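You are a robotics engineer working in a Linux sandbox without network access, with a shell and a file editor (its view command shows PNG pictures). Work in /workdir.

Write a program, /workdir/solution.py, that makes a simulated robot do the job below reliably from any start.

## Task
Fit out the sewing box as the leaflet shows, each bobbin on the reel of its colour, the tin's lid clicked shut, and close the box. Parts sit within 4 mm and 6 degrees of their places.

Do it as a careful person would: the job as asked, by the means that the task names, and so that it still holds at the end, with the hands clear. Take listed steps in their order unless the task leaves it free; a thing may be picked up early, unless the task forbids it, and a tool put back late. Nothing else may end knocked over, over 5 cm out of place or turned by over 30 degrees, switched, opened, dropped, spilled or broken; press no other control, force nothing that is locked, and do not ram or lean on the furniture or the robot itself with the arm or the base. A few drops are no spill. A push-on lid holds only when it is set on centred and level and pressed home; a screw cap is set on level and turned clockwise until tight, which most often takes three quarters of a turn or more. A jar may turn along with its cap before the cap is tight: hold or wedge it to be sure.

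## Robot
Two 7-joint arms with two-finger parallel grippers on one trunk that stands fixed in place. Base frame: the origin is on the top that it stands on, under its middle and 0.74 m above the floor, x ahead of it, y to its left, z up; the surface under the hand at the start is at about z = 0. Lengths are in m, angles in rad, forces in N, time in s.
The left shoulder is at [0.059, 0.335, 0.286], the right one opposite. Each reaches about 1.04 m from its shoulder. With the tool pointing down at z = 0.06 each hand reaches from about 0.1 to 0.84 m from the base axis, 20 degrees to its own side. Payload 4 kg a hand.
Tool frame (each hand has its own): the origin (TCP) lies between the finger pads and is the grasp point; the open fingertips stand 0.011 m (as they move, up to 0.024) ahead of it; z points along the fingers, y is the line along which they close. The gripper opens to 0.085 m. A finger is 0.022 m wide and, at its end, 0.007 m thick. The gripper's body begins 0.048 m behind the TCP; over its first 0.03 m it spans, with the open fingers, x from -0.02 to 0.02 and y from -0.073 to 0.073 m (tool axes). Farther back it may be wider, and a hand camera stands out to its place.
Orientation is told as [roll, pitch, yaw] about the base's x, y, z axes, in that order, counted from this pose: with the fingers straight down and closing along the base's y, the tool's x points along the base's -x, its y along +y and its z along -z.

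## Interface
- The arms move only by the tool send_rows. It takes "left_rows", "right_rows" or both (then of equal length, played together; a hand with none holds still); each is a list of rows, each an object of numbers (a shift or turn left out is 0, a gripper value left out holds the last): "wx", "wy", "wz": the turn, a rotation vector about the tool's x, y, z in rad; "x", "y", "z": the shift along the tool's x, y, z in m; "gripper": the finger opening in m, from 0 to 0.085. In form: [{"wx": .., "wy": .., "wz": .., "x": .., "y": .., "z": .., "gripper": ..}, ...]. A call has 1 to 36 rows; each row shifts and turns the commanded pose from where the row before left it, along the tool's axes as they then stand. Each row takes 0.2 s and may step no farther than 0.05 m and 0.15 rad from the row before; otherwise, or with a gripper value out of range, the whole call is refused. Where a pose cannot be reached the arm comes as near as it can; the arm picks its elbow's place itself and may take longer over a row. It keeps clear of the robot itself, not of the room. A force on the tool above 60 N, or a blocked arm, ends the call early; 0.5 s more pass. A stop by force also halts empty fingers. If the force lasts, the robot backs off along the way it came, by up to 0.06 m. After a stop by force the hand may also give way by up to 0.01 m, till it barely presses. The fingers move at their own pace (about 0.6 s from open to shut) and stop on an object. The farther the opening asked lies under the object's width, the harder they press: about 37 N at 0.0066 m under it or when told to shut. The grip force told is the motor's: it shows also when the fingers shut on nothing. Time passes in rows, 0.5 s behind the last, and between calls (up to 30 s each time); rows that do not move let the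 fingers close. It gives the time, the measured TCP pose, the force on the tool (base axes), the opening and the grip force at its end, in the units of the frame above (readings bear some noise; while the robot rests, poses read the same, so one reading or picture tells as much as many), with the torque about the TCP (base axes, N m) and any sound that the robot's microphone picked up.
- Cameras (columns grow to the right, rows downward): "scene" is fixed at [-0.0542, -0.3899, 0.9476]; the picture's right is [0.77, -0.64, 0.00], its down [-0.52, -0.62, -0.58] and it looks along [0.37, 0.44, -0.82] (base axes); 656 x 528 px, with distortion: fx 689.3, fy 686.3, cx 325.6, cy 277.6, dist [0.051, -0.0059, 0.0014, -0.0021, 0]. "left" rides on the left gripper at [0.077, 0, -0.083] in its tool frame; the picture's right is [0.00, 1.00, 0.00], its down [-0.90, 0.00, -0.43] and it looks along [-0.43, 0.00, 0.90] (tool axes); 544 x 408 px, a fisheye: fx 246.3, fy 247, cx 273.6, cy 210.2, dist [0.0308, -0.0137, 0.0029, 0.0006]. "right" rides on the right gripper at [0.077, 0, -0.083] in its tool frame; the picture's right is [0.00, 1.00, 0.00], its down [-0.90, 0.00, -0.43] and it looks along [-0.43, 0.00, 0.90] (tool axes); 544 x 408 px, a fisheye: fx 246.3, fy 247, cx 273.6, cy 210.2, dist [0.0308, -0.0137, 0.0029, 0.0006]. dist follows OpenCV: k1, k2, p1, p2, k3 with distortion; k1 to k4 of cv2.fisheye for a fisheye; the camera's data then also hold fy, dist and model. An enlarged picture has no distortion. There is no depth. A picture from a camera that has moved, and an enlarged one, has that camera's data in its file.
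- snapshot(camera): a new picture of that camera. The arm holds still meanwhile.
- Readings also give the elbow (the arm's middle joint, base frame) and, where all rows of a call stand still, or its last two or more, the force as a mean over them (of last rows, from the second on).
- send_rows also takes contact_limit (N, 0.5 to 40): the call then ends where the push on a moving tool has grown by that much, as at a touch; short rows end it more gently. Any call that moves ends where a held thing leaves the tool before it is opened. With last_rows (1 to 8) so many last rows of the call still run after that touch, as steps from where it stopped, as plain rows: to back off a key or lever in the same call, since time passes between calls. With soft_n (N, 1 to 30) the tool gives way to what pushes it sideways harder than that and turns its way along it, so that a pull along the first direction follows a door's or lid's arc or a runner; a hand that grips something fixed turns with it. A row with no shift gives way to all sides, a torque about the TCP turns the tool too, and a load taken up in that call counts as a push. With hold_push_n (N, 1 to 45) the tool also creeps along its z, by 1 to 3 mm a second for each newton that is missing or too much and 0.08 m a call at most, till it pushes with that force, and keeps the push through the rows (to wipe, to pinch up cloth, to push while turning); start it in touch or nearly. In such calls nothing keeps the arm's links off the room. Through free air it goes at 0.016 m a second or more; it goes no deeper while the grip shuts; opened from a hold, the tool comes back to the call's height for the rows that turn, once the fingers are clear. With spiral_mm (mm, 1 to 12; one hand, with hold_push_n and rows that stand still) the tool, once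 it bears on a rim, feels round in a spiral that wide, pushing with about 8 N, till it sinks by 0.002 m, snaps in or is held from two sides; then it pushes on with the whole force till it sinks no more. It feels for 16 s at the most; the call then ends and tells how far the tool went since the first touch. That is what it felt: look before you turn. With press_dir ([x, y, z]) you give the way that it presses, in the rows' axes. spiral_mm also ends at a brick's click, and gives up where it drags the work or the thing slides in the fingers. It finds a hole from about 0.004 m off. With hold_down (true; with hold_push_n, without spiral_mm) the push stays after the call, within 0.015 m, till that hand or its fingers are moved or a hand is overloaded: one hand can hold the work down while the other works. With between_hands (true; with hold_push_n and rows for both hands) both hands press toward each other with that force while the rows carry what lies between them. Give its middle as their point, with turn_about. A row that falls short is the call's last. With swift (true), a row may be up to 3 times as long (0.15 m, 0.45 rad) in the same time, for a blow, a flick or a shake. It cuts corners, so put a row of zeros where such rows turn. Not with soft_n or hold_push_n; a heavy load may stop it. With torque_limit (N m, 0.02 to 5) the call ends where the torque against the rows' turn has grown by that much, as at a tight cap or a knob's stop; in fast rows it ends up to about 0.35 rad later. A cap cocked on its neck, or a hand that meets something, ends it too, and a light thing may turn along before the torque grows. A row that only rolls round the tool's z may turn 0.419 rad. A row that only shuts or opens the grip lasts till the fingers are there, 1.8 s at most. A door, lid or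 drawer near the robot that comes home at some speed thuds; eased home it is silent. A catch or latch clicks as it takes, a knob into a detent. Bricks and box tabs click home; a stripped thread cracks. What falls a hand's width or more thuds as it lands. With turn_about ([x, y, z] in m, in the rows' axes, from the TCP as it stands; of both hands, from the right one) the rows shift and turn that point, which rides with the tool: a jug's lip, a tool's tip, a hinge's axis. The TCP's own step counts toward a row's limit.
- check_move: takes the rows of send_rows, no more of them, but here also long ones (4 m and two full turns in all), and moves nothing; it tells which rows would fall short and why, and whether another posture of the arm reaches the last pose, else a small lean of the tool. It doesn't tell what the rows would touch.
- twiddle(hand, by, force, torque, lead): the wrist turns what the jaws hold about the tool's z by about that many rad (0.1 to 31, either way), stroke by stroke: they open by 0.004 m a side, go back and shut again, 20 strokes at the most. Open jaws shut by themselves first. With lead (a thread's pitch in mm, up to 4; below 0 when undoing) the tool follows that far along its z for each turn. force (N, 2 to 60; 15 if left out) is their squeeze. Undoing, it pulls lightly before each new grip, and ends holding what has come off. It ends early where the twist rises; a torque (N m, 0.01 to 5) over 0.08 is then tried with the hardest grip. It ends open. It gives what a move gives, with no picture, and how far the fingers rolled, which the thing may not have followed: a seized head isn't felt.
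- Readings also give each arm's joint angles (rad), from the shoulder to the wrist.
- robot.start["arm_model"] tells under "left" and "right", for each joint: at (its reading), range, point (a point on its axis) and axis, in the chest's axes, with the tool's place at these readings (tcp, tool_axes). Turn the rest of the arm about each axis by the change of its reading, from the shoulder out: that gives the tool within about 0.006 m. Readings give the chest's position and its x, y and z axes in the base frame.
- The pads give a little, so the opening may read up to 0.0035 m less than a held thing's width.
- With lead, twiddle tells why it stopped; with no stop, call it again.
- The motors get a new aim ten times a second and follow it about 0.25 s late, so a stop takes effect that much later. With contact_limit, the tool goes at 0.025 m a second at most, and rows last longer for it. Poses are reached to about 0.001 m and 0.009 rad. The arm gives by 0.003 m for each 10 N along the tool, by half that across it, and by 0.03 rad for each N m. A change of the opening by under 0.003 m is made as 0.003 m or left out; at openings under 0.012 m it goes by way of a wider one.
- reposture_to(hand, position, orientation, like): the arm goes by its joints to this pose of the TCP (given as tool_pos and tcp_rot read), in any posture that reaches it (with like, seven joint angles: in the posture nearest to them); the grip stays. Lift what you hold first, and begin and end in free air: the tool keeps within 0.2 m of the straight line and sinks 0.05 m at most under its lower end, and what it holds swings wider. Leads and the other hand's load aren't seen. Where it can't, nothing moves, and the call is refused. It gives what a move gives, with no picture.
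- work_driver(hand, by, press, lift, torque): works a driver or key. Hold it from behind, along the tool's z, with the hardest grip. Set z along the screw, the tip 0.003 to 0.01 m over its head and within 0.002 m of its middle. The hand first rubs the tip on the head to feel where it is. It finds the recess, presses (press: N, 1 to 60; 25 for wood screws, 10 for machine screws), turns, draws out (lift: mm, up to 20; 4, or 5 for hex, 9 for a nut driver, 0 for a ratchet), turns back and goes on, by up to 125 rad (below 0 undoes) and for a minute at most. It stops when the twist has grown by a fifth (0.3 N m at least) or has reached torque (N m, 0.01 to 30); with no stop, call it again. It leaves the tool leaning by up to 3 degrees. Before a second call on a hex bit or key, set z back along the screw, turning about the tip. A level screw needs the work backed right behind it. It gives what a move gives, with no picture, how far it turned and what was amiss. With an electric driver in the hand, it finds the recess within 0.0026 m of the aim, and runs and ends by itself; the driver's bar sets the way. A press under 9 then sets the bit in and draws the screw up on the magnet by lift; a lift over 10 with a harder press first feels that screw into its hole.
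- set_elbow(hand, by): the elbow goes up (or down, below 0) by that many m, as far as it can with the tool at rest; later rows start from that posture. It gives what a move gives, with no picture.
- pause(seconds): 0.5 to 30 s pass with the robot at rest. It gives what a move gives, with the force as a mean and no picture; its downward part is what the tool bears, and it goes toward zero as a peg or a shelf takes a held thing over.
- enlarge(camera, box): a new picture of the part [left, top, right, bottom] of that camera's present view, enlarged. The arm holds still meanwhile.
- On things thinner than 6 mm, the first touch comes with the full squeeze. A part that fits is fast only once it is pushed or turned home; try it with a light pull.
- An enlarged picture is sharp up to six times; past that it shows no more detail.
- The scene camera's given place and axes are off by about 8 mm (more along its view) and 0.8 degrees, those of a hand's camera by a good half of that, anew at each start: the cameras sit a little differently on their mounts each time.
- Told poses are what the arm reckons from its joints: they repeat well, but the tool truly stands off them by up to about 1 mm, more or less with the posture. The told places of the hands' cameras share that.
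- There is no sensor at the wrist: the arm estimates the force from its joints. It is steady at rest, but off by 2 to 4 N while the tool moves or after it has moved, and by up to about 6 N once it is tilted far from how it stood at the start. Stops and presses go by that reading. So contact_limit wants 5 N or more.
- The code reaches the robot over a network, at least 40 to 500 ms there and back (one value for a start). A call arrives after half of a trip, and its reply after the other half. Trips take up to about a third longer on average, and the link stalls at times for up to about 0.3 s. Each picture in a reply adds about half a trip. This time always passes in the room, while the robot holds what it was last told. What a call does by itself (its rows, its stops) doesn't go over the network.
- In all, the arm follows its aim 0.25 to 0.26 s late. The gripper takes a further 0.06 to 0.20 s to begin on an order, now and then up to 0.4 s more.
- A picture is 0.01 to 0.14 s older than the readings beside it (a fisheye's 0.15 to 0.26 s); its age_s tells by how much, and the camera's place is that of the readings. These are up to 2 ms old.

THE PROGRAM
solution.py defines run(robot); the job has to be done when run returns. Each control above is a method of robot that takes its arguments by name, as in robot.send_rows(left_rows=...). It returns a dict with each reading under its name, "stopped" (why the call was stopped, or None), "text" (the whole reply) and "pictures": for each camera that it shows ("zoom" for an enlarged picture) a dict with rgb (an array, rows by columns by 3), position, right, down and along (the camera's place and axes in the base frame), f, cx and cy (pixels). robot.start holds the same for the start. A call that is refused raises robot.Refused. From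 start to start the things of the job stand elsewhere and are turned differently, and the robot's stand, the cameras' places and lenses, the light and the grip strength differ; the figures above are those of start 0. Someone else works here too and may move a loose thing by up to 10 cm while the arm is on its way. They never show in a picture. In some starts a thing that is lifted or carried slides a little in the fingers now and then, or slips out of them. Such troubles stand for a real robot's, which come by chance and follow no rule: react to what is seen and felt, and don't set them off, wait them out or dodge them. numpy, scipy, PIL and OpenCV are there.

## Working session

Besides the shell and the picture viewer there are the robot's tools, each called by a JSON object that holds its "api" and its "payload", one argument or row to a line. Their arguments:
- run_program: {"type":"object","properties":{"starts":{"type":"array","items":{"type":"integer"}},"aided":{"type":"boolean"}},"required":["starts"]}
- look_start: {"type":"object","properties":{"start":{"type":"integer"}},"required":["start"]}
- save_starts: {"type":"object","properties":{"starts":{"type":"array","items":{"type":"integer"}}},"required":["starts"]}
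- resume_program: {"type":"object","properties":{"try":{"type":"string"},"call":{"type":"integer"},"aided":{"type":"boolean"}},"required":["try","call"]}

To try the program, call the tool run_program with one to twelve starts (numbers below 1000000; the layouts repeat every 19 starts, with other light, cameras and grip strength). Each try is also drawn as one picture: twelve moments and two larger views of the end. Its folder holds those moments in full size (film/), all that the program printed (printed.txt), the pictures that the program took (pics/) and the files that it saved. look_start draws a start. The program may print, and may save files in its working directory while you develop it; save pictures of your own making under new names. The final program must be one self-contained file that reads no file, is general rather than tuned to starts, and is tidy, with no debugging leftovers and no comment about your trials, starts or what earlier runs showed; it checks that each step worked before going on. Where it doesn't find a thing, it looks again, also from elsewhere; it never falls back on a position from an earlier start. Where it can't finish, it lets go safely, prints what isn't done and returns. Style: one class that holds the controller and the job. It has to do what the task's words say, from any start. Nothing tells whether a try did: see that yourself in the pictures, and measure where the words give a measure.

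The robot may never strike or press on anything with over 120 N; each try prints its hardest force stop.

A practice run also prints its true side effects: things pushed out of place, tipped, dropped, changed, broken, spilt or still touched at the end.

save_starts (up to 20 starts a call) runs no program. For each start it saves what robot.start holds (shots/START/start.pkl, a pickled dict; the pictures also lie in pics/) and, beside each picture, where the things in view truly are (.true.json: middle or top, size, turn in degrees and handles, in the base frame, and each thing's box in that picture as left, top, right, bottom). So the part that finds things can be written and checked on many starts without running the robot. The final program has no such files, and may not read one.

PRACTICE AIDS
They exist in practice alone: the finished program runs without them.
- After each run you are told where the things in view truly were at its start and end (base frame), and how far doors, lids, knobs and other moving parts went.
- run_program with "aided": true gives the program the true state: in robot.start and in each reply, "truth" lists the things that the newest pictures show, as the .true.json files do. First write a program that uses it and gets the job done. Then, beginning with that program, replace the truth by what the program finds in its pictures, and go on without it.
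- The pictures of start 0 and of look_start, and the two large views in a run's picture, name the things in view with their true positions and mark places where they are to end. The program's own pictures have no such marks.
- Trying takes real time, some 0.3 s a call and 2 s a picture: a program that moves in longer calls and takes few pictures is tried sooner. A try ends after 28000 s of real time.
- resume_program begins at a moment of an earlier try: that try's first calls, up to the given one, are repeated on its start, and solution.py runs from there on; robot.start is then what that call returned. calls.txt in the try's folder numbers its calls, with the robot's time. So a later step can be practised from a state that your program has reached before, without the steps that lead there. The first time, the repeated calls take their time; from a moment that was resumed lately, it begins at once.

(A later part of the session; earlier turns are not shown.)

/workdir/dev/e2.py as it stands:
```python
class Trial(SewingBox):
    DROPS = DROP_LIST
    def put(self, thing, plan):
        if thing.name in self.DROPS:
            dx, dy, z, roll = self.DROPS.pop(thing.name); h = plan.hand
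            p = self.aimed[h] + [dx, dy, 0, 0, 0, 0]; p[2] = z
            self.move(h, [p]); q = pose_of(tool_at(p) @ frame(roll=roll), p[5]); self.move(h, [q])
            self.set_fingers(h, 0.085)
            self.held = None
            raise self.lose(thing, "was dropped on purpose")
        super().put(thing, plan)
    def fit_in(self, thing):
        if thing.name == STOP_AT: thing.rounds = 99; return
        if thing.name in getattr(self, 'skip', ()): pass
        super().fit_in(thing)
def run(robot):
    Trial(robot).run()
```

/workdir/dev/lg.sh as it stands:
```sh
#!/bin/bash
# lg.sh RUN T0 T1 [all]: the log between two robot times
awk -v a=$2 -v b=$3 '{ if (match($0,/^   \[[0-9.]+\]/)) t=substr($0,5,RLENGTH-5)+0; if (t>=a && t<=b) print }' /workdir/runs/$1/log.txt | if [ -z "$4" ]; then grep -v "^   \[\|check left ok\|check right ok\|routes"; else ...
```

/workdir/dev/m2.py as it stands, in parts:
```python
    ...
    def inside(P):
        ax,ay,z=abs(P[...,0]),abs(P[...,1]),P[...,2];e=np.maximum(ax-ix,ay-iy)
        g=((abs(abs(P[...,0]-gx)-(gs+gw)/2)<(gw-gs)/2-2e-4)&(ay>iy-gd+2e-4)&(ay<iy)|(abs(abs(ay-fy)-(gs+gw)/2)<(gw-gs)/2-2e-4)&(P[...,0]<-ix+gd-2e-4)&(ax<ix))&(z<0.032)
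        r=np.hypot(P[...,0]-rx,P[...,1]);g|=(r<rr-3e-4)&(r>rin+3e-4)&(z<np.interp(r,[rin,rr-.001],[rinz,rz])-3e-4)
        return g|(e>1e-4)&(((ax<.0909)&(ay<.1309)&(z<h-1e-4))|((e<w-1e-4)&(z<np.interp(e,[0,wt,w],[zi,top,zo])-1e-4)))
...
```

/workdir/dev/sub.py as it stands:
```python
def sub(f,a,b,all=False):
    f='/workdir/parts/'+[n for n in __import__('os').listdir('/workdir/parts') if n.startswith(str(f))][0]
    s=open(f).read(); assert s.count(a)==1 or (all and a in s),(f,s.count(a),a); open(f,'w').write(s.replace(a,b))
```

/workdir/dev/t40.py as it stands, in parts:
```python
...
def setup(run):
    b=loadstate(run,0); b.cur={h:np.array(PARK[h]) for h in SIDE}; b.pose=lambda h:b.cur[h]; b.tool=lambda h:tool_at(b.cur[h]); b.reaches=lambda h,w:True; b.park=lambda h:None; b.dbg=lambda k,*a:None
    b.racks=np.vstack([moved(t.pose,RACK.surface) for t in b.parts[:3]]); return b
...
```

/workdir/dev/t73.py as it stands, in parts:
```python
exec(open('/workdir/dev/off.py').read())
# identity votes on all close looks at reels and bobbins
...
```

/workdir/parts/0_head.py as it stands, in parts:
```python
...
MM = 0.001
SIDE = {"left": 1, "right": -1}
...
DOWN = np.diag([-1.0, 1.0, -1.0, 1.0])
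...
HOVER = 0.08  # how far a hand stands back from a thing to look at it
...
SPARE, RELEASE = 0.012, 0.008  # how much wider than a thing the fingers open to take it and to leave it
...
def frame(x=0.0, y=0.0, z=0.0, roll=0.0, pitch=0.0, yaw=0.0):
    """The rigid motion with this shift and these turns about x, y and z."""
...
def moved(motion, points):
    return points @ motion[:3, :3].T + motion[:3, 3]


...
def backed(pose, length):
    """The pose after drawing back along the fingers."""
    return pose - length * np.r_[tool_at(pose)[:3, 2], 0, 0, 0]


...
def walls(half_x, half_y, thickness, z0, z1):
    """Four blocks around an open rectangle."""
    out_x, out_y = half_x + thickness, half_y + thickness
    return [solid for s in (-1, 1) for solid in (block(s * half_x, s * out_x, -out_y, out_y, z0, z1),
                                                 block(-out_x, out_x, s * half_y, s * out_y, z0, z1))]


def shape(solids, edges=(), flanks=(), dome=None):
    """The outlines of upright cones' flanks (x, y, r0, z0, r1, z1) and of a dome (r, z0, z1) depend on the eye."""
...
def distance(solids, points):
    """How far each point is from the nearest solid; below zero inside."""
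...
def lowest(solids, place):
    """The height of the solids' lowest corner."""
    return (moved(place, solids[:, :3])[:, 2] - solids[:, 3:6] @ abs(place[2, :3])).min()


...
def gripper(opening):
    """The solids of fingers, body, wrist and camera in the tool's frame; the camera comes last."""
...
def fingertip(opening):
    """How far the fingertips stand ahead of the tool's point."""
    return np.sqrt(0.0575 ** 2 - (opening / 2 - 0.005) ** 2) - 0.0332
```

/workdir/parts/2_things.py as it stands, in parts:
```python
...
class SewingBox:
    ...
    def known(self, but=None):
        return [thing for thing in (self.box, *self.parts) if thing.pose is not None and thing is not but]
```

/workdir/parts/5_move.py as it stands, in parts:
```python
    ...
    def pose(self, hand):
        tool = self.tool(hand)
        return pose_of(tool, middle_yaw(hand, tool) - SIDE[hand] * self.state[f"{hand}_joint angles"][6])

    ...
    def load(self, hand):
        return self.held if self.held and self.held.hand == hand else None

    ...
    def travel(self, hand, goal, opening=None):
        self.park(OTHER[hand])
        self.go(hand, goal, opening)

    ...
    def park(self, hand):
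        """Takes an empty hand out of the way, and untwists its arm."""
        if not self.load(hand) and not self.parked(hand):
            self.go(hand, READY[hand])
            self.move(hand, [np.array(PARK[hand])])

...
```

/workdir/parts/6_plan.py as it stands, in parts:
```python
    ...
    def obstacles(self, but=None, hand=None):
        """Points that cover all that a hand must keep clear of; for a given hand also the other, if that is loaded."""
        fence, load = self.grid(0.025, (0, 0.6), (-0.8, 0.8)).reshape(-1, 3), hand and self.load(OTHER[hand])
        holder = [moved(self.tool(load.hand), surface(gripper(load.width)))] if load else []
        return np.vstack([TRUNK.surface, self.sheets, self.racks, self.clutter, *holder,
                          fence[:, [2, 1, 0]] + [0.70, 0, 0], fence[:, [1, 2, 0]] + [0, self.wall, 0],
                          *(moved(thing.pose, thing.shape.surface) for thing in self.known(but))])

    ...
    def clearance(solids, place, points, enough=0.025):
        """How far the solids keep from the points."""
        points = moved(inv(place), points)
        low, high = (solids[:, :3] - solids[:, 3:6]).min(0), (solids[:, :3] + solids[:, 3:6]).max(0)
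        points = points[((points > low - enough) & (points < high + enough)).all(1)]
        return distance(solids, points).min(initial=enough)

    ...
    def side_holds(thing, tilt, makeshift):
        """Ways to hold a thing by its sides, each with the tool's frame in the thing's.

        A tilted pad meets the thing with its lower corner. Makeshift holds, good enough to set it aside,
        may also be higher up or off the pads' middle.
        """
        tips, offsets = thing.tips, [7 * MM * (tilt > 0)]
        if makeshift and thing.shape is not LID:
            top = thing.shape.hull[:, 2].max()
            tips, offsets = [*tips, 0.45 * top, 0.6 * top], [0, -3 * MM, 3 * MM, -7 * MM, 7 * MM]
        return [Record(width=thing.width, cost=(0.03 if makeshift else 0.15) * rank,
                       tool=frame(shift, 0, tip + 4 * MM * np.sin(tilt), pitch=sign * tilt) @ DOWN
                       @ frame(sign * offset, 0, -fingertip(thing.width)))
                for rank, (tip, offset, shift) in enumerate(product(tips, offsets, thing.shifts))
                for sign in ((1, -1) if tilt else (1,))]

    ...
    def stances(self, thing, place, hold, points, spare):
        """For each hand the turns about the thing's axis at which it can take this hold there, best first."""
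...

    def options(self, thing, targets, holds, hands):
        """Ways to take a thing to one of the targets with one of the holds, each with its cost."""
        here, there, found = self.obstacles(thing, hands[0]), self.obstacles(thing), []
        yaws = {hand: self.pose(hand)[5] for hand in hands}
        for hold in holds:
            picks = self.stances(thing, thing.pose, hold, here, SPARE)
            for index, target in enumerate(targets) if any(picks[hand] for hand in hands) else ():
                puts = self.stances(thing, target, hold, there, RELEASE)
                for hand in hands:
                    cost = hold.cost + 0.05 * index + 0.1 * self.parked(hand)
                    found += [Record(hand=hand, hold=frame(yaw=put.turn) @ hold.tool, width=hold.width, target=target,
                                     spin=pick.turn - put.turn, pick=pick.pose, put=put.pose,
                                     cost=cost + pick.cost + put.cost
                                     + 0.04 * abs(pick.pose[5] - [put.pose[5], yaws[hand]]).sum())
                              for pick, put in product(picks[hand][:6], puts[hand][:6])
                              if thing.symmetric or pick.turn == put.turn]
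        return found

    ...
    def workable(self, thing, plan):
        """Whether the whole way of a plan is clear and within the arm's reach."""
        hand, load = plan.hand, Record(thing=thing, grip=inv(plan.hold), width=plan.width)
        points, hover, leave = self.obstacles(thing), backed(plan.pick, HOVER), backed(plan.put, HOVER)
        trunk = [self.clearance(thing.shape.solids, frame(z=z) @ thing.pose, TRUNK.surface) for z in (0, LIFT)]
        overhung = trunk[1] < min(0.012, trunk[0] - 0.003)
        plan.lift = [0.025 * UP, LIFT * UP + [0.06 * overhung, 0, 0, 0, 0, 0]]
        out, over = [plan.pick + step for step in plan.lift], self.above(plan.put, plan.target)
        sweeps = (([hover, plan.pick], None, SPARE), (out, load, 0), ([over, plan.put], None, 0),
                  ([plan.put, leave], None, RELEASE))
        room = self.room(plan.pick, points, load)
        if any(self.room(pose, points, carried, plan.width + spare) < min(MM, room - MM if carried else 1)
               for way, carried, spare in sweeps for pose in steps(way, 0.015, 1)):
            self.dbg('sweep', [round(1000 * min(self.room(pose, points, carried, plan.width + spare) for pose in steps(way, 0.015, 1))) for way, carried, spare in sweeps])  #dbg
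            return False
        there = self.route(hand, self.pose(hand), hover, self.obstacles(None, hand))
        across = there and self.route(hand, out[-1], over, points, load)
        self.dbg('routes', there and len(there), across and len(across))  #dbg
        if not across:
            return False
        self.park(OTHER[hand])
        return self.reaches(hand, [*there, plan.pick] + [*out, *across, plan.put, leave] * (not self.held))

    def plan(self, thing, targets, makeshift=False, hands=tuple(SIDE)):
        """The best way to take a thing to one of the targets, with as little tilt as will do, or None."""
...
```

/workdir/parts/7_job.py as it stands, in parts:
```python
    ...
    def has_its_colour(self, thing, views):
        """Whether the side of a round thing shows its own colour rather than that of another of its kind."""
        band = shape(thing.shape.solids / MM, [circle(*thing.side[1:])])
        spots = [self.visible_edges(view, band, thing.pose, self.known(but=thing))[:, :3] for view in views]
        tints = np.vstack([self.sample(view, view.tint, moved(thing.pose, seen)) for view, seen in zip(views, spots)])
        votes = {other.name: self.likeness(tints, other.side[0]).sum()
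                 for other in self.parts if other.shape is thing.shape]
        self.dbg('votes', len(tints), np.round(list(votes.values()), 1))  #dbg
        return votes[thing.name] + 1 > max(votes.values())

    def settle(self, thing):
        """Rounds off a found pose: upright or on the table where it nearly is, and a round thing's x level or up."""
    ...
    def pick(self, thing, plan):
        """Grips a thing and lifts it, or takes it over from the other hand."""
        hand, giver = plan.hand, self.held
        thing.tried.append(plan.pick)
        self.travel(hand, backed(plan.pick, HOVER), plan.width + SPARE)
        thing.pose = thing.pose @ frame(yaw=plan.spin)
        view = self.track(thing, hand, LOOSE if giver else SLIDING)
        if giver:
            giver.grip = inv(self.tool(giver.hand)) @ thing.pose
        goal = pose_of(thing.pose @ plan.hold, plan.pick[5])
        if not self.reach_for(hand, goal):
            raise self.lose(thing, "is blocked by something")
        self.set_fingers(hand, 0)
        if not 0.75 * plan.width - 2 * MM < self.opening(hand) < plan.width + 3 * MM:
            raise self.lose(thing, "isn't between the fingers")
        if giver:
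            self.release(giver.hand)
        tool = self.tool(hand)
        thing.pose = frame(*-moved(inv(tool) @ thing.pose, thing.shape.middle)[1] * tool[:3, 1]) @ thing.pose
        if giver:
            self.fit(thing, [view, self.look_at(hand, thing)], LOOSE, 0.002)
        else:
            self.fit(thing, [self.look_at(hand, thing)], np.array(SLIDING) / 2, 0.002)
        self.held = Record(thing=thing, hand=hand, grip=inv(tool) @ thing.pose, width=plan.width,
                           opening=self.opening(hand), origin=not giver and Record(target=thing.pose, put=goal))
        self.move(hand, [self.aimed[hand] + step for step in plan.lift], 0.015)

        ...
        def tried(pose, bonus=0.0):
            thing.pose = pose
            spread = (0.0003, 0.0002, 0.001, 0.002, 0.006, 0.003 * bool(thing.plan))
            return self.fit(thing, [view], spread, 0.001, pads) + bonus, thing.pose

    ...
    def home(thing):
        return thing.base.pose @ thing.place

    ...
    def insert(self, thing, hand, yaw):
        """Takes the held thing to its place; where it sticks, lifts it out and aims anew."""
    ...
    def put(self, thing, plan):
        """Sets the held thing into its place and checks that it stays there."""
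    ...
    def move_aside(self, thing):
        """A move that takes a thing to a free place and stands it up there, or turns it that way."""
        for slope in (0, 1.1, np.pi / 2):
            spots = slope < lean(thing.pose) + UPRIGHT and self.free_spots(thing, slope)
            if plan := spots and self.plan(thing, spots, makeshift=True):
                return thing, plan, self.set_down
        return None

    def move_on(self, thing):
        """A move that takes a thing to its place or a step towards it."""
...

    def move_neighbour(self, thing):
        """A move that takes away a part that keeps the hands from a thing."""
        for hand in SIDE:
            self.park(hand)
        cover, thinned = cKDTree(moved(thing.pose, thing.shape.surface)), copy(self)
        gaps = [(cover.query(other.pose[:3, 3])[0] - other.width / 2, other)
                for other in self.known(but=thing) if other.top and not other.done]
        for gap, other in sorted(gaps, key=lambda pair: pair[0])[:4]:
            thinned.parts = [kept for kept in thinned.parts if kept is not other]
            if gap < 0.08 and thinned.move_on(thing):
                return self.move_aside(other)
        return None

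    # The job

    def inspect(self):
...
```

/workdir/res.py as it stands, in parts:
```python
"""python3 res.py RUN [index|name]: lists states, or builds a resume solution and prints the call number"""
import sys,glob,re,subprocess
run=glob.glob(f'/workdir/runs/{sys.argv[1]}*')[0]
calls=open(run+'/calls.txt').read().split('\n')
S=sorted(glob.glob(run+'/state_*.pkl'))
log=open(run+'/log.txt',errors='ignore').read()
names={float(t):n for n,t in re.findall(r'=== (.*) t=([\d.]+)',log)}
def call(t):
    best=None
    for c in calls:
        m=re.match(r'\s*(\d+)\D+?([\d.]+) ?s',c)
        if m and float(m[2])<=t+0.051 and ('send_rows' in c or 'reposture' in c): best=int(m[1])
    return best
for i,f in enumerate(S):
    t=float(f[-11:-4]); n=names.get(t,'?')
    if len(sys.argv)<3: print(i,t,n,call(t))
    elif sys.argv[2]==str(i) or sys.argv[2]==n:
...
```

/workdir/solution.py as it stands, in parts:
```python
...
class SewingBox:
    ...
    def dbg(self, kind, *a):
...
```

```bash
cd /workdir && bash dev/lg.sh 028_start46 715 790 all | cut -c1-150 | grep -v 'routes\|check' | head -32; echo; bash dev/lg.sh 028_start51 515 570 all | cut -c1-150| grep -v 'routes\|check' | head -24; echo;  bash dev/lg.sh 028_start45 830 960 | cut -c1-150| grep -v 'routes\|check' | head -44
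```

```text
   [715.1] l 13  [0.3359 0.0481 0.1269 0.005  0.25   2.138 ] F [-0.3, -1.6, 0.7] w 0.0259 J [ 1.1  0.4  0.5 -0.6]  
   [723.1] l 36 {'contac': 9} [0.3365 0.0479 0.0698 0.005  0.25   2.138 ] F [-0.5, 0.0, 2.9] w 0.0259 J [ 0.9  0.5  0.2 -0.8]  
  lower 0 [ 0.1 -0.5  1.7  2.   2.  -1.5]
  fit#57 blue reel [ 0.4  0.   0.4 -4.9  0.9  0. ] [0.7] at [335.8  48.3  16.2] -87.78
  grip 0.7 0.75 [ 0.1 -0.5 -0.3] [-0.003  0.004 -0.001]
  rise 1.7 [ 0.1 -0.6]
   [725.7] l 2  [0.3366 0.0479 0.0698 0.005  0.25   2.138 ] F [-0.5, -0.1, 3.0] w 0.0339 J [ 0.9  0.5  0.2 -0.8]  
   [728.0] l 7  [0.3256 0.0644 0.1472 0.005  0.252  2.138 ] F [0.7, 0.0, -0.6] w 0.0339 J [ 1.2  0.3  0.6 -0.5]  
  fit#58 blue reel [-0.1 -1.3  0.   0.   0.  -0. ] [0.74] at [335.5  48.2  14.8] -87.6
  placed [-0.1 -1.3  0. ]
=== purple reel t=728.0 real=812
  plan purple reel left [ 0.255 -0.33   0.042  0.     0.     1.571] [0.337 0.004 0.057 0.    0.    1.613] 1.51
   [733.1] l 12  [ 0.2556 -0.3307  0.121   0.     -0.002   1.574 ] F [-0.6, 0.2, 0.3] w 0.0381 J [ 1.4  1.1  0.4 -0.4]  
  fit#59 purple reel [-0.7  1.   0.   0.   0.   0. ] [0.79] at [ 254.4 -328.9    0. ] -90.0
   [735.2] l 3  [ 0.2547 -0.3291  0.0958  0.     -0.002   1.574 ] F [0.8, -0.2, 0.5] w 0.0381 J [ 1.4  1.1  0.4 -0.4]  
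   [738.5] l 12 {'contac': 7} [ 0.2552 -0.3288  0.0408  0.     -0.002   1.574 ] F [0.1, 0.6, 0.5] w 0.0381 J [ 1.4  1.2  0.4 -0.4]  
   [740.1] l 2  [ 0.2552 -0.3288  0.0408  0.     -0.002   1.574 ] F [0.1, 0.6, 0.5] w 0.0 J [ 1.4  1.2  0.4 -0.4]  
  TROUBLE the purple reel isn't between the fingers 
   [741.5] l 2  [ 0.2552 -0.3288  0.0408  0.     -0.002   1.574 ] F [0.2, 0.8, 0.3] w 0.008 J [ 1.4  1.2  0.4 -0.4]  
   [743.8] l 7  [ 0.2551 -0.3293  0.121   0.     -0.002   1.574 ] F [0.8, -0.8, -0.1] w 0.008 J [ 1.4  1.1  0.4 -0.4]  
   [746.1] l 8  [ 0.2549 -0.3281  0.2422 -0.004   0.002   1.573 ] F [0.7, -0.9, 0.7] w 0.008 J [ 1.3  1.2  0.4 -0.4]  left hand out of reach, approach
   [752.6] l reposture  [ 0.4197  0.2802  0.3802 -0.004   0.002   0.797 ] F [1.1, -0.8, 0.3] w 0.008 J [ 0.   0.1 -0.1  0. ]  
=== purple reel t=752.6 real=828
   [759.9] l 28  [ 0.2911 -0.2684  0.1971 -0.007   0.005   4.1892] F [0.8, 0.0, -0.2] w 0.0848 J [ 1.3  0.9  0.2 -0.1]  
   [768.0] l 28  [ 0.4185  0.2807  0.3811 -0.002   0.      0.808 ] F [-0.8, -1.9, 0.8] w 0.0848 J [-0.   0.1 -0.2  0. ]  
   [770.6] l 8  [ 0.3485  0.52    0.351  -0.     -0.002   1.201 ] F [0.4, -1.3, 0.5] w 0.0848 J [-0.4  0.1  0.2 -0. ]  
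   [777.0] r 24  [ 0.2898 -0.3895  0.2007  0.      0.002  -4.1852] F [0.5, 1.3, 0.4] w 0.0851 J [-0.3 -0.  -0.   0. ]  
   [783.7] r 18  [ 0.0123 -0.4691  0.3506 -0.001  -0.004  -5.7572] F [0.4, 0.7, 1.0] w 0.0851 J [-0.9 -0.5  0.5  0.2]  
   [785.1] r 2  [ 0.0124 -0.4693  0.3801 -0.001  -0.002  -5.7572] F [0.3, 1.1, 0.3] w 0.0851 J [-0.9 -0.5  0.4  0.2]  

   [515.9] r 13  [ 0.3277  0.2385  0.1162  0.     -0.002  -2.163 ] F [-0.7, -0.3, 0.7] w 0.026 J [ 1.1  0.9 -0.1  0.1]  
   [523.8] r 36 {'contac': 9} [ 0.3282  0.2385  0.0585  0.     -0.002  -2.163 ] F [-1.8, -1.5, 3.6] w 0.026 J [ 1.1  1.  -0.1  0.1]  
  lower 0 [-0.4  0.3  2.3  2.   0.   0.6]
  fit#41 yellow reel [ 0.5 -0.1 -0.1  0.4  2.3  0. ] [0.65] at [328.2 239.2  16.4] -79.15
  grip 0.65 0.7 [0.2 0.6 0.1] [ 0.002 -0.001 -0.   ]
  rise 2.3 [-0.3  0.3]
   [525.9] r 2  [ 0.328   0.2379  0.0566  0.     -0.002  -2.163 ] F [-1.1, -2.0, 1.7] w 0.034 J [ 1.1  1.  -0.1  0.1]  
   [528.0] r 7  [ 0.3282  0.2384  0.1368  0.     -0.002  -2.163 ] F [0.5, -0.9, 0.2] w 0.034 J [ 1.1  0.9 -0.1  0.1]  
  fit#42 yellow reel [-0.5  0.2  0.   0.   0.  -0. ] [0.66] at [327.8 238.6  14. ] -79.18
  placed [-0.5  0.3  0. ]
=== green reel t=528.0 real=633
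  plan green reel right [ 0.129  0.092  0.052  0.     0.    -3.403] [ 0.337  0.194  0.066  0.     0.    -4.   ] 1.38
   [532.1] r 11  [ 0.1292  0.0909  0.1305  0.004   0.     -3.4052] F [-0.3, -1.8, 1.3] w 0.038 J [ 1.6  0.5  0.2 -0.1]  
  fit#43 green reel [-1.   0.7  0.   0.   0.   0. ] [0.83] at [128.2  92.2   0. ] -45.0
   [533.8] r 3  [ 0.1286  0.0926  0.1065  0.006   0.     -3.4032] F [-1.4, -0.7, 1.2] w 0.038 J [ 1.6  0.5  0.2 -0.2]  
   [536.9] r 12 {'contac': 7} [ 0.1284  0.0924  0.0519 -0.003  -0.001  -3.4032] F [-1.1, -1.9, 2.1] w 0.038 J [ 1.5  0.6  0.2 -0.2]  
   [538.3] r 2  [ 0.1285  0.0924  0.0518 -0.003  -0.001  -3.4032] F [-1.0, -1.8, 2.2] w 0.0 J [ 1.5  0.6  0.2 -0.2]  
  TROUBLE the green reel isn't between the fingers 
   [539.8] r 2  [ 0.1285  0.0924  0.0518 -0.003  -0.001  -3.4032] F [-1.0, -1.8, 2.3] w 0.008 J [ 1.5  0.6  0.2 -0.2]  
   [541.9] r 7  [ 0.1283  0.0923  0.1311 -0.005  -0.001  -3.4032] F [-0.8, -0.2, 0.1] w 0.008 J [ 1.6  0.5  0.2 -0.2]  
   [544.2] r 8  [ 0.1281  0.0924  0.3811 -0.005  -0.001  -3.4032] F [-0.5, -1.3, 0.8] w 0.008 J [ 1.6  0.3  0.3 -0.1]  
   [555.9] r reposture  [ 0.4205 -0.2796  0.3797  0.      0.003  -0.8   ] F [-0.9, -2.3, 1.5] w 0.008 J [ 0.1  0.1 -0.1  0. ]  
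=== green reel t=555.9 real=646
   [561.9] r 24  [ 0.189   0.0567  0.1987  0.003   0.002  -3.6652] F [-0.1, -1.0, 1.3] w 0.0849 J [ 1.   0.4 -0.3  0.1]  

  lower 60 [ 0.3  0.4  0.1  0.  -3.   0.3]
  lower 0 [ 0.  -0.1  1.3  5.   2.   2.3]
  fit#47 green reel [-0.1 -0.   0.1  4.1  0.8  0. ] [0.74] at [363.8 206.1  16. ] -81.88
  grip 0.74 0.79 [ 0.1  0.1 -0.1] [ 0.001 -0.004  0.   ]
  rise 1.4 [-0.2 -0.4]
  fit#48 green reel [-0.4 -0.   0.   0.   0.  -0. ] [0.79] at [363.4 206.3  14.8] -82.01
  placed [-0.4  0.   0. ]
=== blue reel t=846.4 real=874
  plan blue reel right [ 0.089 -0.04   0.054  0.    -0.25  -3.403] [ 0.371  0.161  0.069  0.    -0.25  -0.908] 2.14
  fit#49 blue reel [-0.   0.1  0.   0.   0.   0. ] [0.84] at [ 89.8 -40.1   0. ] -225.0
  fit#50 blue reel [-0.2  0.4  0.   0.   0.  -0. ] [0.69] at [ 89.7 -39.4   0. ] -225.0
  fit#51 blue reel [ 0.   0.3  0.7 -1.3 19.3  0. ] [0.31] at [369.9 162.3 104.3] -82.2
  grip 0.31 0.42 [ 2.7 -2.7 -9.6] [-0.068 -0.036 -0.   ]
  fit#52 box [-0.3  0.2 -0.1  0.   0.  -0.3] [0.86] at [315.3 199.4   0. ] -81.92
  lower 60 [ 0.4 -0.3 -1.4 -1.  -2.  -3.2]
  lower 0 [ 0.3 -0.   3.3 -1.  -1.   5.8]
  lower 0 [ 0.6  0.5  3.2  5.  -1.   3.8]
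  lower 0 [ 0.8  1.   3.4  8.   1.  -7.2]
  fit#53 blue reel [-0.6  0.6  1.3  0.3  4.3  0. ] [0.42] at [371.8 163.   17. ] -82.33
  grip 0.42 0.68 [ 0.7  0.6 -2.4] [ 0.002  0.008 -0.002]
  rise 3.5 [1.3 1.1]
  fit#54 blue reel [-0.3  0.4  0.   0.   0.   0. ] [0.35] at [369.5 162.3  14.7] -82.02
  placed [-0.2  0.4  0. ]
  TROUBLE the blue reel doesn't sit in its place 
=== blue reel t=914.9 real=932
  survey8 8 views
  guess blue reel 0.37 [371. 163.  40.] 0.01
```

```bash
cd /workdir && cat > /tmp/e.py <<'E'
import sys; sys.path.insert(0,'/workdir/dev')
from sub import sub
sub(7,'if other.shape is thing.shape]\n        self.dbg(\'votes\'','if other.shape is thing.shape}\n        self.dbg(\'votes\'')
E
python3 /tmp/e.py; timeout 560 python3 dev/t73.py 028 027 026 2>&1 | tail -50
```

```text
6_28 blue bobbin 0.3 F 0.1 44 [ 0.6  0.3  0.4 16.3  3.5] True
6_32 yellow bobbin 0.28 F 0.0 43 [0.3 7.5 0.1 0.1 0.2] True
6_32 purple bobbin 0.32 F 0.1 45 [ 1.2  0.2  0.2  2.1 22.8] True
6_32 green reel 0.25 F 0.0 52 [ 0.4  4.5 39.5  0.2  0.2] True
6_32 green bobbin 0.32 F 0.0 43 [ 0.2  1.1 17.7  0.4  0.2] True
6_33 blue bobbin 0.33 F 0.0 45 [ 0.3  0.1  0.2 15.6  2.1] True
6_33 purple bobbin 0.32 F 0.1 46 [ 0.9  0.2  0.2  2.1 15.4] True
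6_56 blue bobbin 0.35 F 0.0 44 [ 0.4  0.2  0.3 20.9  3.1] True
6_56 purple bobbin 0.36 F 0.0 44 [ 1.2  0.2  0.1  2.2 29.8] True
6_63 blue bobbin 0.33 F 0.0 44 [ 0.5  0.2  0.2 20.9  3.5] True
6_63 yellow reel 0.43 F 0.0 51 [ 0.6 40.9  0.4  0.1  0.1] True
7_35 blue bobbin 0.31 F 0.0 45 [ 0.5  0.2  0.3 19.6  3.1] True
7_35 purple bobbin 0.31 F 0.1 44 [ 1.5  0.3  0.3  6.5 23.1] True
7_36 red reel 0.43 F 0.0 55 [46.5  0.8  0.1  0.2  1.2] True
7_39 purple bobbin 0.35 F 0.0 43 [ 0.8  0.2  0.1  1.8 16.1] True
7_43 purple bobbin 0.33 F 0.0 45 [ 1.3  0.1  0.1  1.2 20.6] True
7_43 green bobbin 0.32 F 0.0 44 [ 0.3  1.2 13.1  0.5  0.3] True
7_48 red bobbin 0.32 F 0.0 43 [9.9 0.2 0.1 0.2 0.8] True
7_48 yellow bobbin 0.3 F 0.0 45 [ 0.5 12.8  0.3  0.3  0.3] True
7_48 purple bobbin 0.28 F 0.0 44 [ 1.2  0.3  0.4  3.5 21. ] True
7_48 green reel 0.21 F 0.0 53 [ 0.4  4.8 32.3  0.2  0.2] True
7_48 yellow bobbin 0.3 F 0.0 45 [ 0.7 19.4  0.7  0.3  0.3] True
7_49 blue bobbin 0.31 F 0.0 45 [ 0.4  0.2  0.3 19.9  2.8] True
8_45 purple bobbin 0.28 F 0.0 45 [ 1.   0.2  0.1  1.4 16.2] True
8_45 purple bobbin 0.21 T 0.0 45 [ 0.5  0.2  0.2 16.1  5.6] False
8_45 purple bobbin 0.15 T 0.0 45 [0.8 7.6 0.3 0.2 0.3] False
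8_45 purple bobbin 0.18 T 0.0 44 [8.3 0.2 0.1 0.5 0.9] False
8_45 blue reel 0.28 F 0.0 53 [ 1.   0.4  0.4 40.   6.1] True
8_45 yellow bobbin 0.2 F 0.0 45 [0.9 9.1 0.3 0.2 0.4] True
8_45 yellow bobbin 0.12 T 0.0 44 [ 0.4  1.4 11.9  0.9  0.6] False
8_45 yellow bobbin 0.29 F 0.0 44 [ 0.3 12.1  0.2  0.1  0.1] True
8_45 purple bobbin 0.31 F 0.0 45 [ 1.6  0.3  0.2  2.1 19.2] True
8_46 blue bobbin 0.35 F 0.0 44 [ 0.4  0.2  0.3 24.7  3. ] True
8_46 purple reel 0.41 F 0.0 53 [ 2.1  0.3  0.2  1.7 45.8] True
8_47 blue bobbin 0.29 F 0.0 44 [ 0.7  0.4  0.5 16.8  4.8] True
8_50 blue bobbin 0.34 F 0.0 45 [ 0.4  0.2  0.2 23.4  2.8] True
8_50 purple bobbin 0.35 F 0.0 43 [ 0.8  0.1  0.1  1.7 14.5] True
8_51 purple bobbin 0.32 F 0.0 43 [ 0.7  0.1  0.1  1.1 18.1] True
8_51 green reel 0.38 F 0.0 53 [ 0.4  2.9 40.6  0.4  0.3] True
8_67 green bobbin 0.1 T 0.0 44 [ 0.6  0.4  0.4 16.2  3.2] False
8_67 green bobbin 0.13 T 0.0 44 [ 0.8  0.2  0.2  2.7 21.9] False
8_67 green bobbin 0.17 F 1.5 50 [ 0.4  1.7 16.8  0.6  0.4] True
8_67 green bobbin 0.34 F 0.0 45 [ 0.2  0.8 14.4  0.6  0.3] True
```

```bash
cd /workdir && cat dev/sl.py | head -30; python3 dev/sl.py 2>&1 | cut -c1-170 | tail -45
```

```text
import glob,re,os
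import numpy as np
n=0
for f in sorted(glob.glob('/workdir/runs/0*_start*/log.txt')):
    L=open(f).read().split('\n')
    if not any('calibrate' in l for l in L): continue
    n+=1
    box=None; lastpick=None
    for i,l in enumerate(L):
        m=re.match(r'\s*fit#\d+ box \[.*at \[(.*)\] (\S+)',l)
        if m: box=np.array(m[1].split(),float)[:2]; yaw=np.radians(float(m[2])+90)
        m=re.match(r'\s*\[(\S+)\] [lr] (\d+) .*?\[(.*?)\] F .* w (\S+)',l)
        if m and m[2]=='2': lastgrip=float(m[1])
        if 'slipped out' in l and 'TROUBLE' in l:
            m=re.match(r'\s*\[(\S+)\] [lr] (\d+) .*?\[(.*?)\] F',L[i-1])
            if not m: continue
            p=np.array(m[3].split(),float)[:3]*1000; d=p[:2]-box if box is not None else np.array([999,999])
            q=np.array([[np.cos(yaw),np.sin(yaw)],[-np.sin(yaw),np.cos(yaw)]])@d if box is not None else d
            nxt=[x for x in L[i:i+400] if 'examined' in x][:1]
            print(f.split('/')[-2][:12].ljust(12),l.split('the ')[1].split(' has')[0].ljust(19),'dt %4.1f'%(float(m[1])-lastgrip),'z %3.0f'%p[2],'IN ' if abs(q[0])<90 and abs(q[1])<130 else '   ',np.round(q),nxt and nxt[0].split('e [')[-1][-24:])
print(n,'runs')
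013_start1   long divider        dt  1.7 z 111     [999 999] []
013_start1   green bobbin        dt  4.1 z 122     [ -72. -247.] []
017_start1   thimble             dt  2.4 z 125     [191. 149.] 32 [395. 389.   9.] 1.54
017_start13  long divider        dt  1.6 z 108     [999 999] .72 [494. 463.  26.] 0.0
017_start13  peg rail            dt  2.1 z 149     [  24. -290.] .73 [367. -96.  35.] 0.0
017_start13  purple reel         dt  4.0 z 149     [ -81. -233.] [ 225. -122.   23.] 0.01
017_start3   purple reel         dt  2.6 z 136     [-230. -351.] .2 [335. 139.  39.] 0.01
017_start6   blue reel           dt  3.9 z 148     [ 137. -209.] 46 [464. -28.  13.] 1.57
020_start1   long divider        dt  1.7 z 109     [999 999] 455. 473.  26.] 0.0
020_start15  peg rail            dt  2.0 z 138     [   8. -280.] 291. -55.  34.] 0.0
020_start15  blue reel           dt  3.8 z 147     [ 104. -322.]  384. -177.   23.] 0.01
020_start3   purple bobbin       dt  5.0 z 126     [  -6. -235.] 281. -43.   6.] 0.01
021_start26  button tin          dt  0.0 z 135     [-150. -299.]  207. -119.   16.] 0.01
024_start37  right short divider dt  1.6 z 105     [106. 251.] 373. 454.  27.] 0.0
024_start37  box lid             dt  2.1 z 192     [-110.  352.] 154. 559.  50.] 0.01
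024_start41  needle case         dt  8.2 z  76 IN  [-19.   1.] 266. 189.  29.] 1.58
026_start28  tin lid             dt  4.6 z 116     [  85. -255.] 391. -97.   7.] 0.0
026_start32  right short divider dt  1.6 z 101     [221. 239.] 460. 461.  26.] 0.0
026_start32  green bobbin        dt  1.8 z  88     [-181. -108.] 127.  41.   6.] 0.01
026_start56  purple bobbin       dt  1.6 z  89     [-196. -128.] 74. 68.  5.] 0.04
027_start36  left short divider  dt  1.8 z 109     [122. 250.] 443. 338.  26.] 0.0
027_start36  peg rail            dt  2.2 z 132     [  50. -284.]  353. -196.   35.] 0.0
027_start36  pincushion          dt  4.2 z 140 IN  [58. 58.] 455. 120.  17.] 0.09
027_start43  green bobbin        dt  1.9 z  75     [203. -95.] 489.  88.   6.] 0.02
027_start43  needle case         dt  1.8 z  99     [ -22. -206.] 266. -23.  30.] 0.0
027_start48  left short divider  dt  2.3 z 140     [-279.  233.] 463. 436.  27.] 0.0
027_start48  thimble             dt  8.3 z  66 IN  [-54.   0.] 367. 137.   8.] 1.93
028_start45  yellow bobbin       dt  5.1 z 122 IN  [-76. -95.] 224.  28.   6.] 0.02
028_start46  long divider        dt  5.9 z 149     [999 999] 333. 133.  45.] 0.14
028_start51  needle case         dt  1.9 z 113     [ 193. -366.]  548. -136.   29.] 0.01
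028_start67  green bobbin        dt  4.8 z 129     [ 96. -42.] 224. -28.   4.] 0.03
59 runs
```

```bash
cd /workdir && cat dev/t59.py; sed -n 1,40p dev/t40.py; cat dev/mk.py
```

```text
import sys; sys.argv.insert(1,'0')
exec(open('/workdir/dev/t40.py').read().split("if __name__")[0])
b=setup('027_start48'); b.parked=lambda h:True
for t in b.parts:
    if t.name=='thimble': break
    t.pose=b.home(t); t.done=True
t.pose=np.load('/tmp/thimble48.npy'); b.settle(t)
b.dbg=lambda k,*a:print(k,*a)
t0=time.time()
m=b.move_on(t) or b.move_neighbour(t)
print(m and (m[0].name,m[1].hand,m[1].pick,m[1].put,m[1].cost,m[2].__name__),time.time()-t0)
n=b.parts[-6]; print(n.name); n.pose=None
m=b.move_on(t) or b.move_neighbour(t)
print(m and (m[0].name,m[1].hand,m[1].pick,m[1].put,m[1].cost,m[2].__name__),time.time()-t0)
exec(open('/workdir/dev/off.py').read())
np.set_printoptions(suppress=True,linewidth=200,precision=2)
rng=np.random.default_rng(int(sys.argv[1]))
def setup(run):
    b=loadstate(run,0); b.cur={h:np.array(PARK[h]) for h in SIDE}; b.pose=lambda h:b.cur[h]; b.tool=lambda h:tool_at(b.cur[h]); b.reaches=lambda h,w:True; b.park=lambda h:None; b.dbg=lambda k,*a:None
    b.racks=np.vstack([moved(t.pose,RACK.surface) for t in b.parts[:3]]); return b
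def dropped(b,t,pitch):
    pts=b.obstacles(t); p0=t.pose
    for _ in range(300):
        xy=moved(p0,t.shape.middle)[:2]+rng.normal(0,0.05,2)
        p=grounded(t.shape,frame(*xy,yaw=(heading(p0)+rng.normal(0,0.4)) if t.plan else rng.uniform(0,6.3))@frame(pitch=pitch)@frame(*-t.shape.middle))
        if b.clearance(t.shape.solids,p,pts)>0.0005 and distance(b.box.shape.solids,moved(inv(b.box.pose),np.array([[*xy,0.004]])))[0]>0 and xy[0]>-0.05: return p
if __name__=='__main__':
  for run in sys.argv[2:]:
    b=setup(run)
    for t in b.parts[:3]:
        p0=t.pose
        for k in range(3):
            t.pose=p0; t.pose=dropped(b,t,rng.choice([-1,1])*np.pi/2); t0=time.time(); b.held=None; b.cur={h:np.array(PARK[h]) for h in SIDE}
            if t.pose is None: continue
            at=moved(t.pose,t.shape.middle)[:2]; p=q=None
            for hand in sorted(SIDE, key=lambda hand: -SIDE[hand] * t.pose[1, 3]):
                p=b.plan(t,b.meetings(t,hand),True,[hand])
                if p: break
            if p:
                b.cur[hand]=p.put; t.pose=p.target; b.held=Record(thing=t,hand=hand,grip=inv(p.hold),width=p.width)
                q=b.plan(t,[b.home(t)],hands=[OTHER[hand]])
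            print(t.name[:12],at,p and (hand[0],p.put,round(p.cost,1)),q and (q.pick,round(q.put[5],1),round(q.cost,1)),f'{time.time()-t0:.0f}s',flush=True)
        b.held=None; t.pose=t.base.pose@t.place; t.done=True
"""python3 dev/mk.py RUN STATE 'drops dict' STOP"""
import sys,subprocess
if sys.argv[1]!='-': subprocess.run(['python3','/workdir/res.py',sys.argv[1],sys.argv[2]])
else: subprocess.run(['python3','/workdir/build.py'])
open('/workdir/solution.py','a').write(f'\nDROP_LIST={sys.argv[3]}\nSTOP_AT={sys.argv[4]!r}\n'+open('/workdir/dev/e2.py').read())
```

```bash
cd /workdir && cat dev/e2.py; cat res.py; cat build.py; cat dev/dbg*.py 2>/dev/null | head -70
```

```text
class Trial(SewingBox):
    DROPS = DROP_LIST
    def put(self, thing, plan):
        if thing.name in self.DROPS:
            dx, dy, z, roll = self.DROPS.pop(thing.name); h = plan.hand
            p = self.aimed[h] + [dx, dy, 0, 0, 0, 0]; p[2] = z
            self.move(h, [p]); q = pose_of(tool_at(p) @ frame(roll=roll), p[5]); self.move(h, [q])
            self.set_fingers(h, 0.085)
            self.held = None
            raise self.lose(thing, "was dropped on purpose")
        super().put(thing, plan)
    def fit_in(self, thing):
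        if thing.name == STOP_AT: thing.rounds = 99; return
        if thing.name in getattr(self, 'skip', ()): pass
        super().fit_in(thing)
def run(robot):
    Trial(robot).run()
"""python3 res.py RUN [index|name]: lists states, or builds a resume solution and prints the call number"""
import sys,glob,re,subprocess
run=glob.glob(f'/workdir/runs/{sys.argv[1]}*')[0]
calls=open(run+'/calls.txt').read().split('\n')
S=sorted(glob.glob(run+'/state_*.pkl'))
log=open(run+'/log.txt',errors='ignore').read()
names={float(t):n for n,t in re.findall(r'=== (.*) t=([\d.]+)',log)}
def call(t):
    best=None
    for c in calls:
        m=re.match(r'\s*(\d+)\D+?([\d.]+) ?s',c)
        if m and float(m[2])<=t+0.051 and ('send_rows' in c or 'reposture' in c): best=int(m[1])
    return best
for i,f in enumerate(S):
    t=float(f[-11:-4]); n=names.get(t,'?')
    if len(sys.argv)<3: print(i,t,n,call(t))
    elif sys.argv[2]==str(i) or sys.argv[2]==n:
        subprocess.run(['python3','/workdir/build.py','resume='+f]); print(run.split('/')[-1],'call',call(t),n); break
"""python3 build.py [final] [resume=STATE.pkl] -> solution.py"""
import glob,sys,re
src=''.join(open(f).read() for f in sorted(glob.glob('/workdir/parts/*.py')))
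if 'final' in sys.argv:
    out=[];dedent=None
    for l in src.split('\n'):
        ind=len(l)-len(l.lstrip())
        if dedent is not None:
            if l.strip() and ind<=dedent: dedent=None
            elif l.strip(): l=l[4:]
        if l.endswith('#dbg'):
            if l.split('  #dbg')[0].rstrip().endswith(':'): dedent=ind
            continue
        if l!='#DBGMETHOD': out.append(l)
    src='\n'.join(out)
else:
    res=[a[7:] for a in sys.argv if a.startswith('resume=')]
    src=src.replace('#DBGMETHOD\n',open('/workdir/dev/dbg.txt').read())+'\nRESUME = '+(repr(open(res[0],'rb').read()) if res else 'None')+'\n'
compile(src,'solution.py','exec')
open('/workdir/solution.py','w').write(src); print(src.count('\n'),'lines')
```

```bash
cd /workdir && cp -r parts bak/parts_2000 && cat > /tmp/e.py <<'E'
import sys; sys.path.insert(0,'/workdir/dev')
from sub import sub
# holds carry their spare
sub(6,'''        return [Record(width=thing.width, cost=(0.03 if makeshift else 0.15) * rank,
                       tool=frame(shift, 0, tip + 4 * MM * np.sin(tilt), pitch=sign * tilt) @ DOWN
                       @ frame(sign * offset, 0, -fingertip(thing.width)))
''','''        depth = 3 * MM * (tilt > 1.25)
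        return [Record(width=thing.width, cost=(0.03 if makeshift else 0.15) * rank,
                       tool=frame(shift, 0, tip + 4 * MM * np.sin(tilt), pitch=sign * tilt) @ DOWN
                       @ frame(sign * offset, 0, depth - fingertip(thing.width)))
''')
sub(6,'''        yaws = {hand: self.pose(hand)[5] for hand in hands}
''','''        yaws, spare = {hand: self.pose(hand)[5] for hand in hands}, SPARE / (1 + self.inside(thing))
''')
sub(6,'picks = self.stances(thing, thing.pose, hold, here, SPARE)','picks = self.stances(thing, thing.pose, hold, here, spare)')
sub(6,'''spin=pick.turn - put.turn, pick=pick.pose, put=put.pose,''','''spare=spare, spin=pick.turn - put.turn, pick=pick.pose, put=put.pose,''')
sub(6,'sweeps = (([hover, plan.pick], None, SPARE),','sweeps = (([hover, plan.pick], None, plan.spare),')
sub(7,'''        thing.tried.append(plan.pick)
        self.travel(hand, backed(plan.pick, HOVER), plan.width + SPARE)
''','''        thing.tried.append(plan.pick)
        self.travel(hand, backed(plan.pick, HOVER), plan.width + plan.spare)
''')
sub(6,'''    def options(self, thing''','''    def inside(self, thing):
        """Whether a thing is within the box's walls."""
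        x, y, z = moved(inv(self.box.pose) @ thing.pose, thing.shape.middle)
        return abs(x) < 0.08 and abs(y) < 0.12 and z < 0.08

    def options(self, thing''')
s=open('/workdir/parts/7_job.py').read()
a=s.index('    def move_neighbour'); z=s.index('    # The job')
sub(7,s[a:z],'''    def move_neighbour(self, thing):
        """A move that takes away a part that keeps the hands from a thing; in the box even one that is fitted."""
        for hand in SIDE:
            self.park(hand)
        cover, thinned = cKDTree(moved(thing.pose, thing.shape.surface)[:, :2]), copy(self)
        gaps = [(cover.query(other.pose[:2, 3])[0] - other.width / 2 - other.pose[2, 3] / 10, other)
                for other in self.known(but=thing) if other.top and (self.inside(thing) or not other.done)]
        for gap, other in sorted(gaps, key=lambda pair: pair[0])[:6]:
            thinned.parts = [kept for kept in thinned.parts if kept is not other]
            if gap < 0.08 and thinned.move_on(thing):
                stack = [near for _, near in gaps if norm((near.pose - other.pose)[:2, 3]) < 0.008]
                return self.move_aside(max(stack, key=lambda near: near.pose[2, 3]))
        return None

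''')
E
python3 /tmp/e.py; python3 dev/t59.py 2>&1 | cut -c1-200 | tail -20
```

```text
None 224.70590996742249
needle case
None 404.35801887512207
```

```bash
cd /workdir && cat > dev/t74.py <<'E'
import sys; sys.argv.insert(1,'0')
exec(open('/workdir/dev/t40.py').read().split("if __name__")[0])
b=setup('027_start48'); b.parked=lambda h:True
for t in b.parts:
    if t.name=='thimble': break
    t.pose=b.home(t); t.done=True
t.pose=np.load('/tmp/thimble48.npy'); b.settle(t); l=inv(b.box.pose)@t.pose; print(moved(l,t.shape.middle)*1000,l[:3,2])
b.parts[-6].pose=None
pts=b.obstacles(t); pts=pts[norm(pts[:,:2]-t.pose[:2,3],axis=1)<0.2]
for tilt in np.arange(0.45,2.8,0.15):
    best=(-9,)
    for h in b.side_holds(t,tilt,True):
        s=gripper(h.width+0.006)
        for turn in np.pi*np.arange(24)/12:
            tool=t.pose@frame(yaw=turn)@h.tool
            if abs(tool[2,1])>0.55 or tool[2,2]>-0.4: continue
            r=b.clearance(s[:-2],tool,pts,0.004)
            if r>best[0]:
                q=moved(inv(tool),pts); q=q[abs(q).max(1)<0.1]; d=distance(s[:-2],q); w=q[d.argmin()]
                best=(r,np.round((inv(b.box.pose)@tool)[:3,2],2),np.round(moved(inv(b.box.pose)@tool,w)*1000),np.round(w*1000))
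    print(round(tilt,2),round(best[0]*1000,1),*best[1:],flush=True)
E
time python3 dev/t74.py
```

```text
[-48.32 -23.16  17.09] [ 0.13 -0.99  0.06]
0.45 -6.5 [-0.12  0.86 -0.49] [  5. -78.  48.] [ -8.  46. -42.]
0.6 -4.3 [-0.1   0.78 -0.62] [-27. -42.  39.] [  2. -18.  -4.]
0.75 -3.7 [-0.09  0.68 -0.73] [-29. -43.  48.] [ -6. -17. -10.]
0.9 -3.7 [-0.08  0.57 -0.82] [-62. -37.  35.] [  4. -16.   6.]
1.05 -3.7 [-0.06  0.44 -0.9 ] [-62. -37.  35.] [-7. 16.  5.]
1.2 -1.9 [-0.04  0.3  -0.95] [-27. -37.  48.] [ 17. -19. -12.]
1.35 -1.6 [-0.02  0.16 -0.99] [-10. -38.  48.] [ 17. -36. -12.]
1.5 0.4 [-0.    0.01 -1.  ] [-17. -37.  48.] [ 19. -29. -10.]
1.65 0.9 [ 0.02 -0.14 -0.99] [-30. -10.  18.] [-11. -20.  19.]
1.8 1.0 [ 0.04 -0.29 -0.96] [-30. -10.  18.] [11. 20. 16.]
1.95 0.9 [ 0.06 -0.42 -0.9 ] [-30. -10.  18.] [-10. -20.  15.]
2.1 0.5 [ 0.07 -0.55 -0.83] [-82.   3.  36.] [-18.  30. -10.]
2.25 -1.4 [ 0.09 -0.67 -0.74] [-80.   9.  36.] [ 18. -27. -15.]
2.4 -4.3 [ 0.1  -0.77 -0.63] [-82.   3.  36.] [-11.  30. -14.]
2.55 -8.1 [ 0.11 -0.86 -0.5 ] [-82.   3.  36.] [ -8.  30. -18.]
2.7 -9000
real	0m7.720s
user	0m7.625s
sys	0m0.216s
```

```bash
cd /workdir && cat > /tmp/e.py <<'E'
import sys; sys.path.insert(0,'/workdir/dev')
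from sub import sub
sub(6,'SPARE / (1 + self.inside(thing))','TIGHT if self.inside(thing) else SPARE')
sub(0,'''SPARE, RELEASE = 0.012, 0.008  # how much wider than a thing the fingers open to take it and to leave it
''','''SPARE, RELEASE = 0.012, 0.008  # how much wider than a thing the fingers open to take it and to leave it
TIGHT = 0.004  # the same to take it out of the box
''')
sub(6,'''        around = cKDTree(points[norm(points - middle, axis=1) < 0.12])
''','''        around, close = (points[norm(points - middle, axis=1) < reach] for reach in (0.12, 0.06))
''')
sub(6,'''            if askew or bottom < 0.8 * MM or lowest(solids[-4:], tool) < 5 * MM:
                continue
''','''            if (askew or bottom < 0.8 * MM or lowest(solids[-4:], tool) < 5 * MM
                    or self.clearance(solids[:8], tool, close, 2 * MM) < MM):
                continue
''')
sub(6,'''around.query(sight)[0].min() < 5 * MM''','''cKDTree(sight).query(around)[0].min(initial=1) < 5 * MM''')
E
python3 /tmp/e.py; python3 -m cProfile -s tottime dev/t59.py 2>&1 | cut -c1-160 | grep -v '^$' | head -32
```

```text
plan thimble right [ 0.2   0.21  0.04 -0.   -0.14 -3.03] [ 0.33 -0.02  0.03  0.   -0.55 -2.36] 3.82
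routes 1 2
plan needle case right [ 0.22  0.18  0.06  0.    0.   -1.59] [ 0.32 -0.01  0.05  0.    0.   -3.14] 0.84
routes 1 1
('needle case', 'right', array([ 0.22,  0.18,  0.06,  0.  ,  0.  , -1.59]), array([ 0.32, -0.01,  0.05,  0.  ,  0.  , -3.14]), np.float64(0.8417557492806057), '
needle case
plan thimble right [ 0.2   0.21  0.04 -0.   -0.14 -3.03] [ 0.33 -0.02  0.03  0.   -0.55 -2.36] 3.82
routes 1 2
('thimble', 'right', array([ 0.2 ,  0.21,  0.04, -0.  , -0.14, -3.03]), array([ 0.33, -0.02,  0.03,  0.  , -0.55, -2.36]), np.float64(3.8152274684805896), 'set_
         16312500 function calls (16296353 primitive calls) in 37.043 seconds
   Ordered by: internal time
   ncalls  tottime  percall  cumtime  percall filename:lineno(function)
   342206    8.988    0.000    8.988    0.000 {method 'reduce' of 'numpy.ufunc' objects}
     3074    5.158    0.002   27.816    0.009 core:1138(stances)
  1384430    3.623    0.000   10.504    0.000 _linalg.py:2623(norm)
   120637    2.260    0.000    2.260    0.000 core:55(moved)
        8    2.242    0.280    7.732    0.966 core:1246(free_spots)
    22298    2.168    0.000   11.841    0.001 core:1073(clearance)
    22299    1.726    0.000    4.853    0.000 core:187(distance)
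     9222    1.725    0.000    4.901    0.001 core:1143(<genexpr>)
   653193    1.545    0.000    5.244    0.000 core:1260(<genexpr>)
   143077    0.890    0.000    1.241    0.000 core:45(frame)
  1330317    0.770    0.000    0.770    0.000 {method 'dot' of 'numpy.ndarray' objects}
     7140    0.382    0.000    1.017    0.000 core:68(pose_of)
    21740    0.357    0.000    0.885    0.000 core:89(arm)
    22376    0.293    0.000    0.570    0.000 _linalg.py:557(inv)
  2804178    0.272    0.000    0.272    0.000 {built-in method builtins.issubclass}
   150220    0.269    0.000    0.374    0.000 _twodim_base_impl.py:176(eye)
  1330470    0.267    0.000    0.267    0.000 {method 'ravel' of 'numpy.ndarray' objects}
    88894    0.266    0.000    0.728    0.000 core:268(lowest)
  1389352    0.260    0.000    0.383    0.000 _linalg.py:187(isComplexType)
     7141    0.186    0.000    0.357    0.000 numeric.py:2373(isclose)
```

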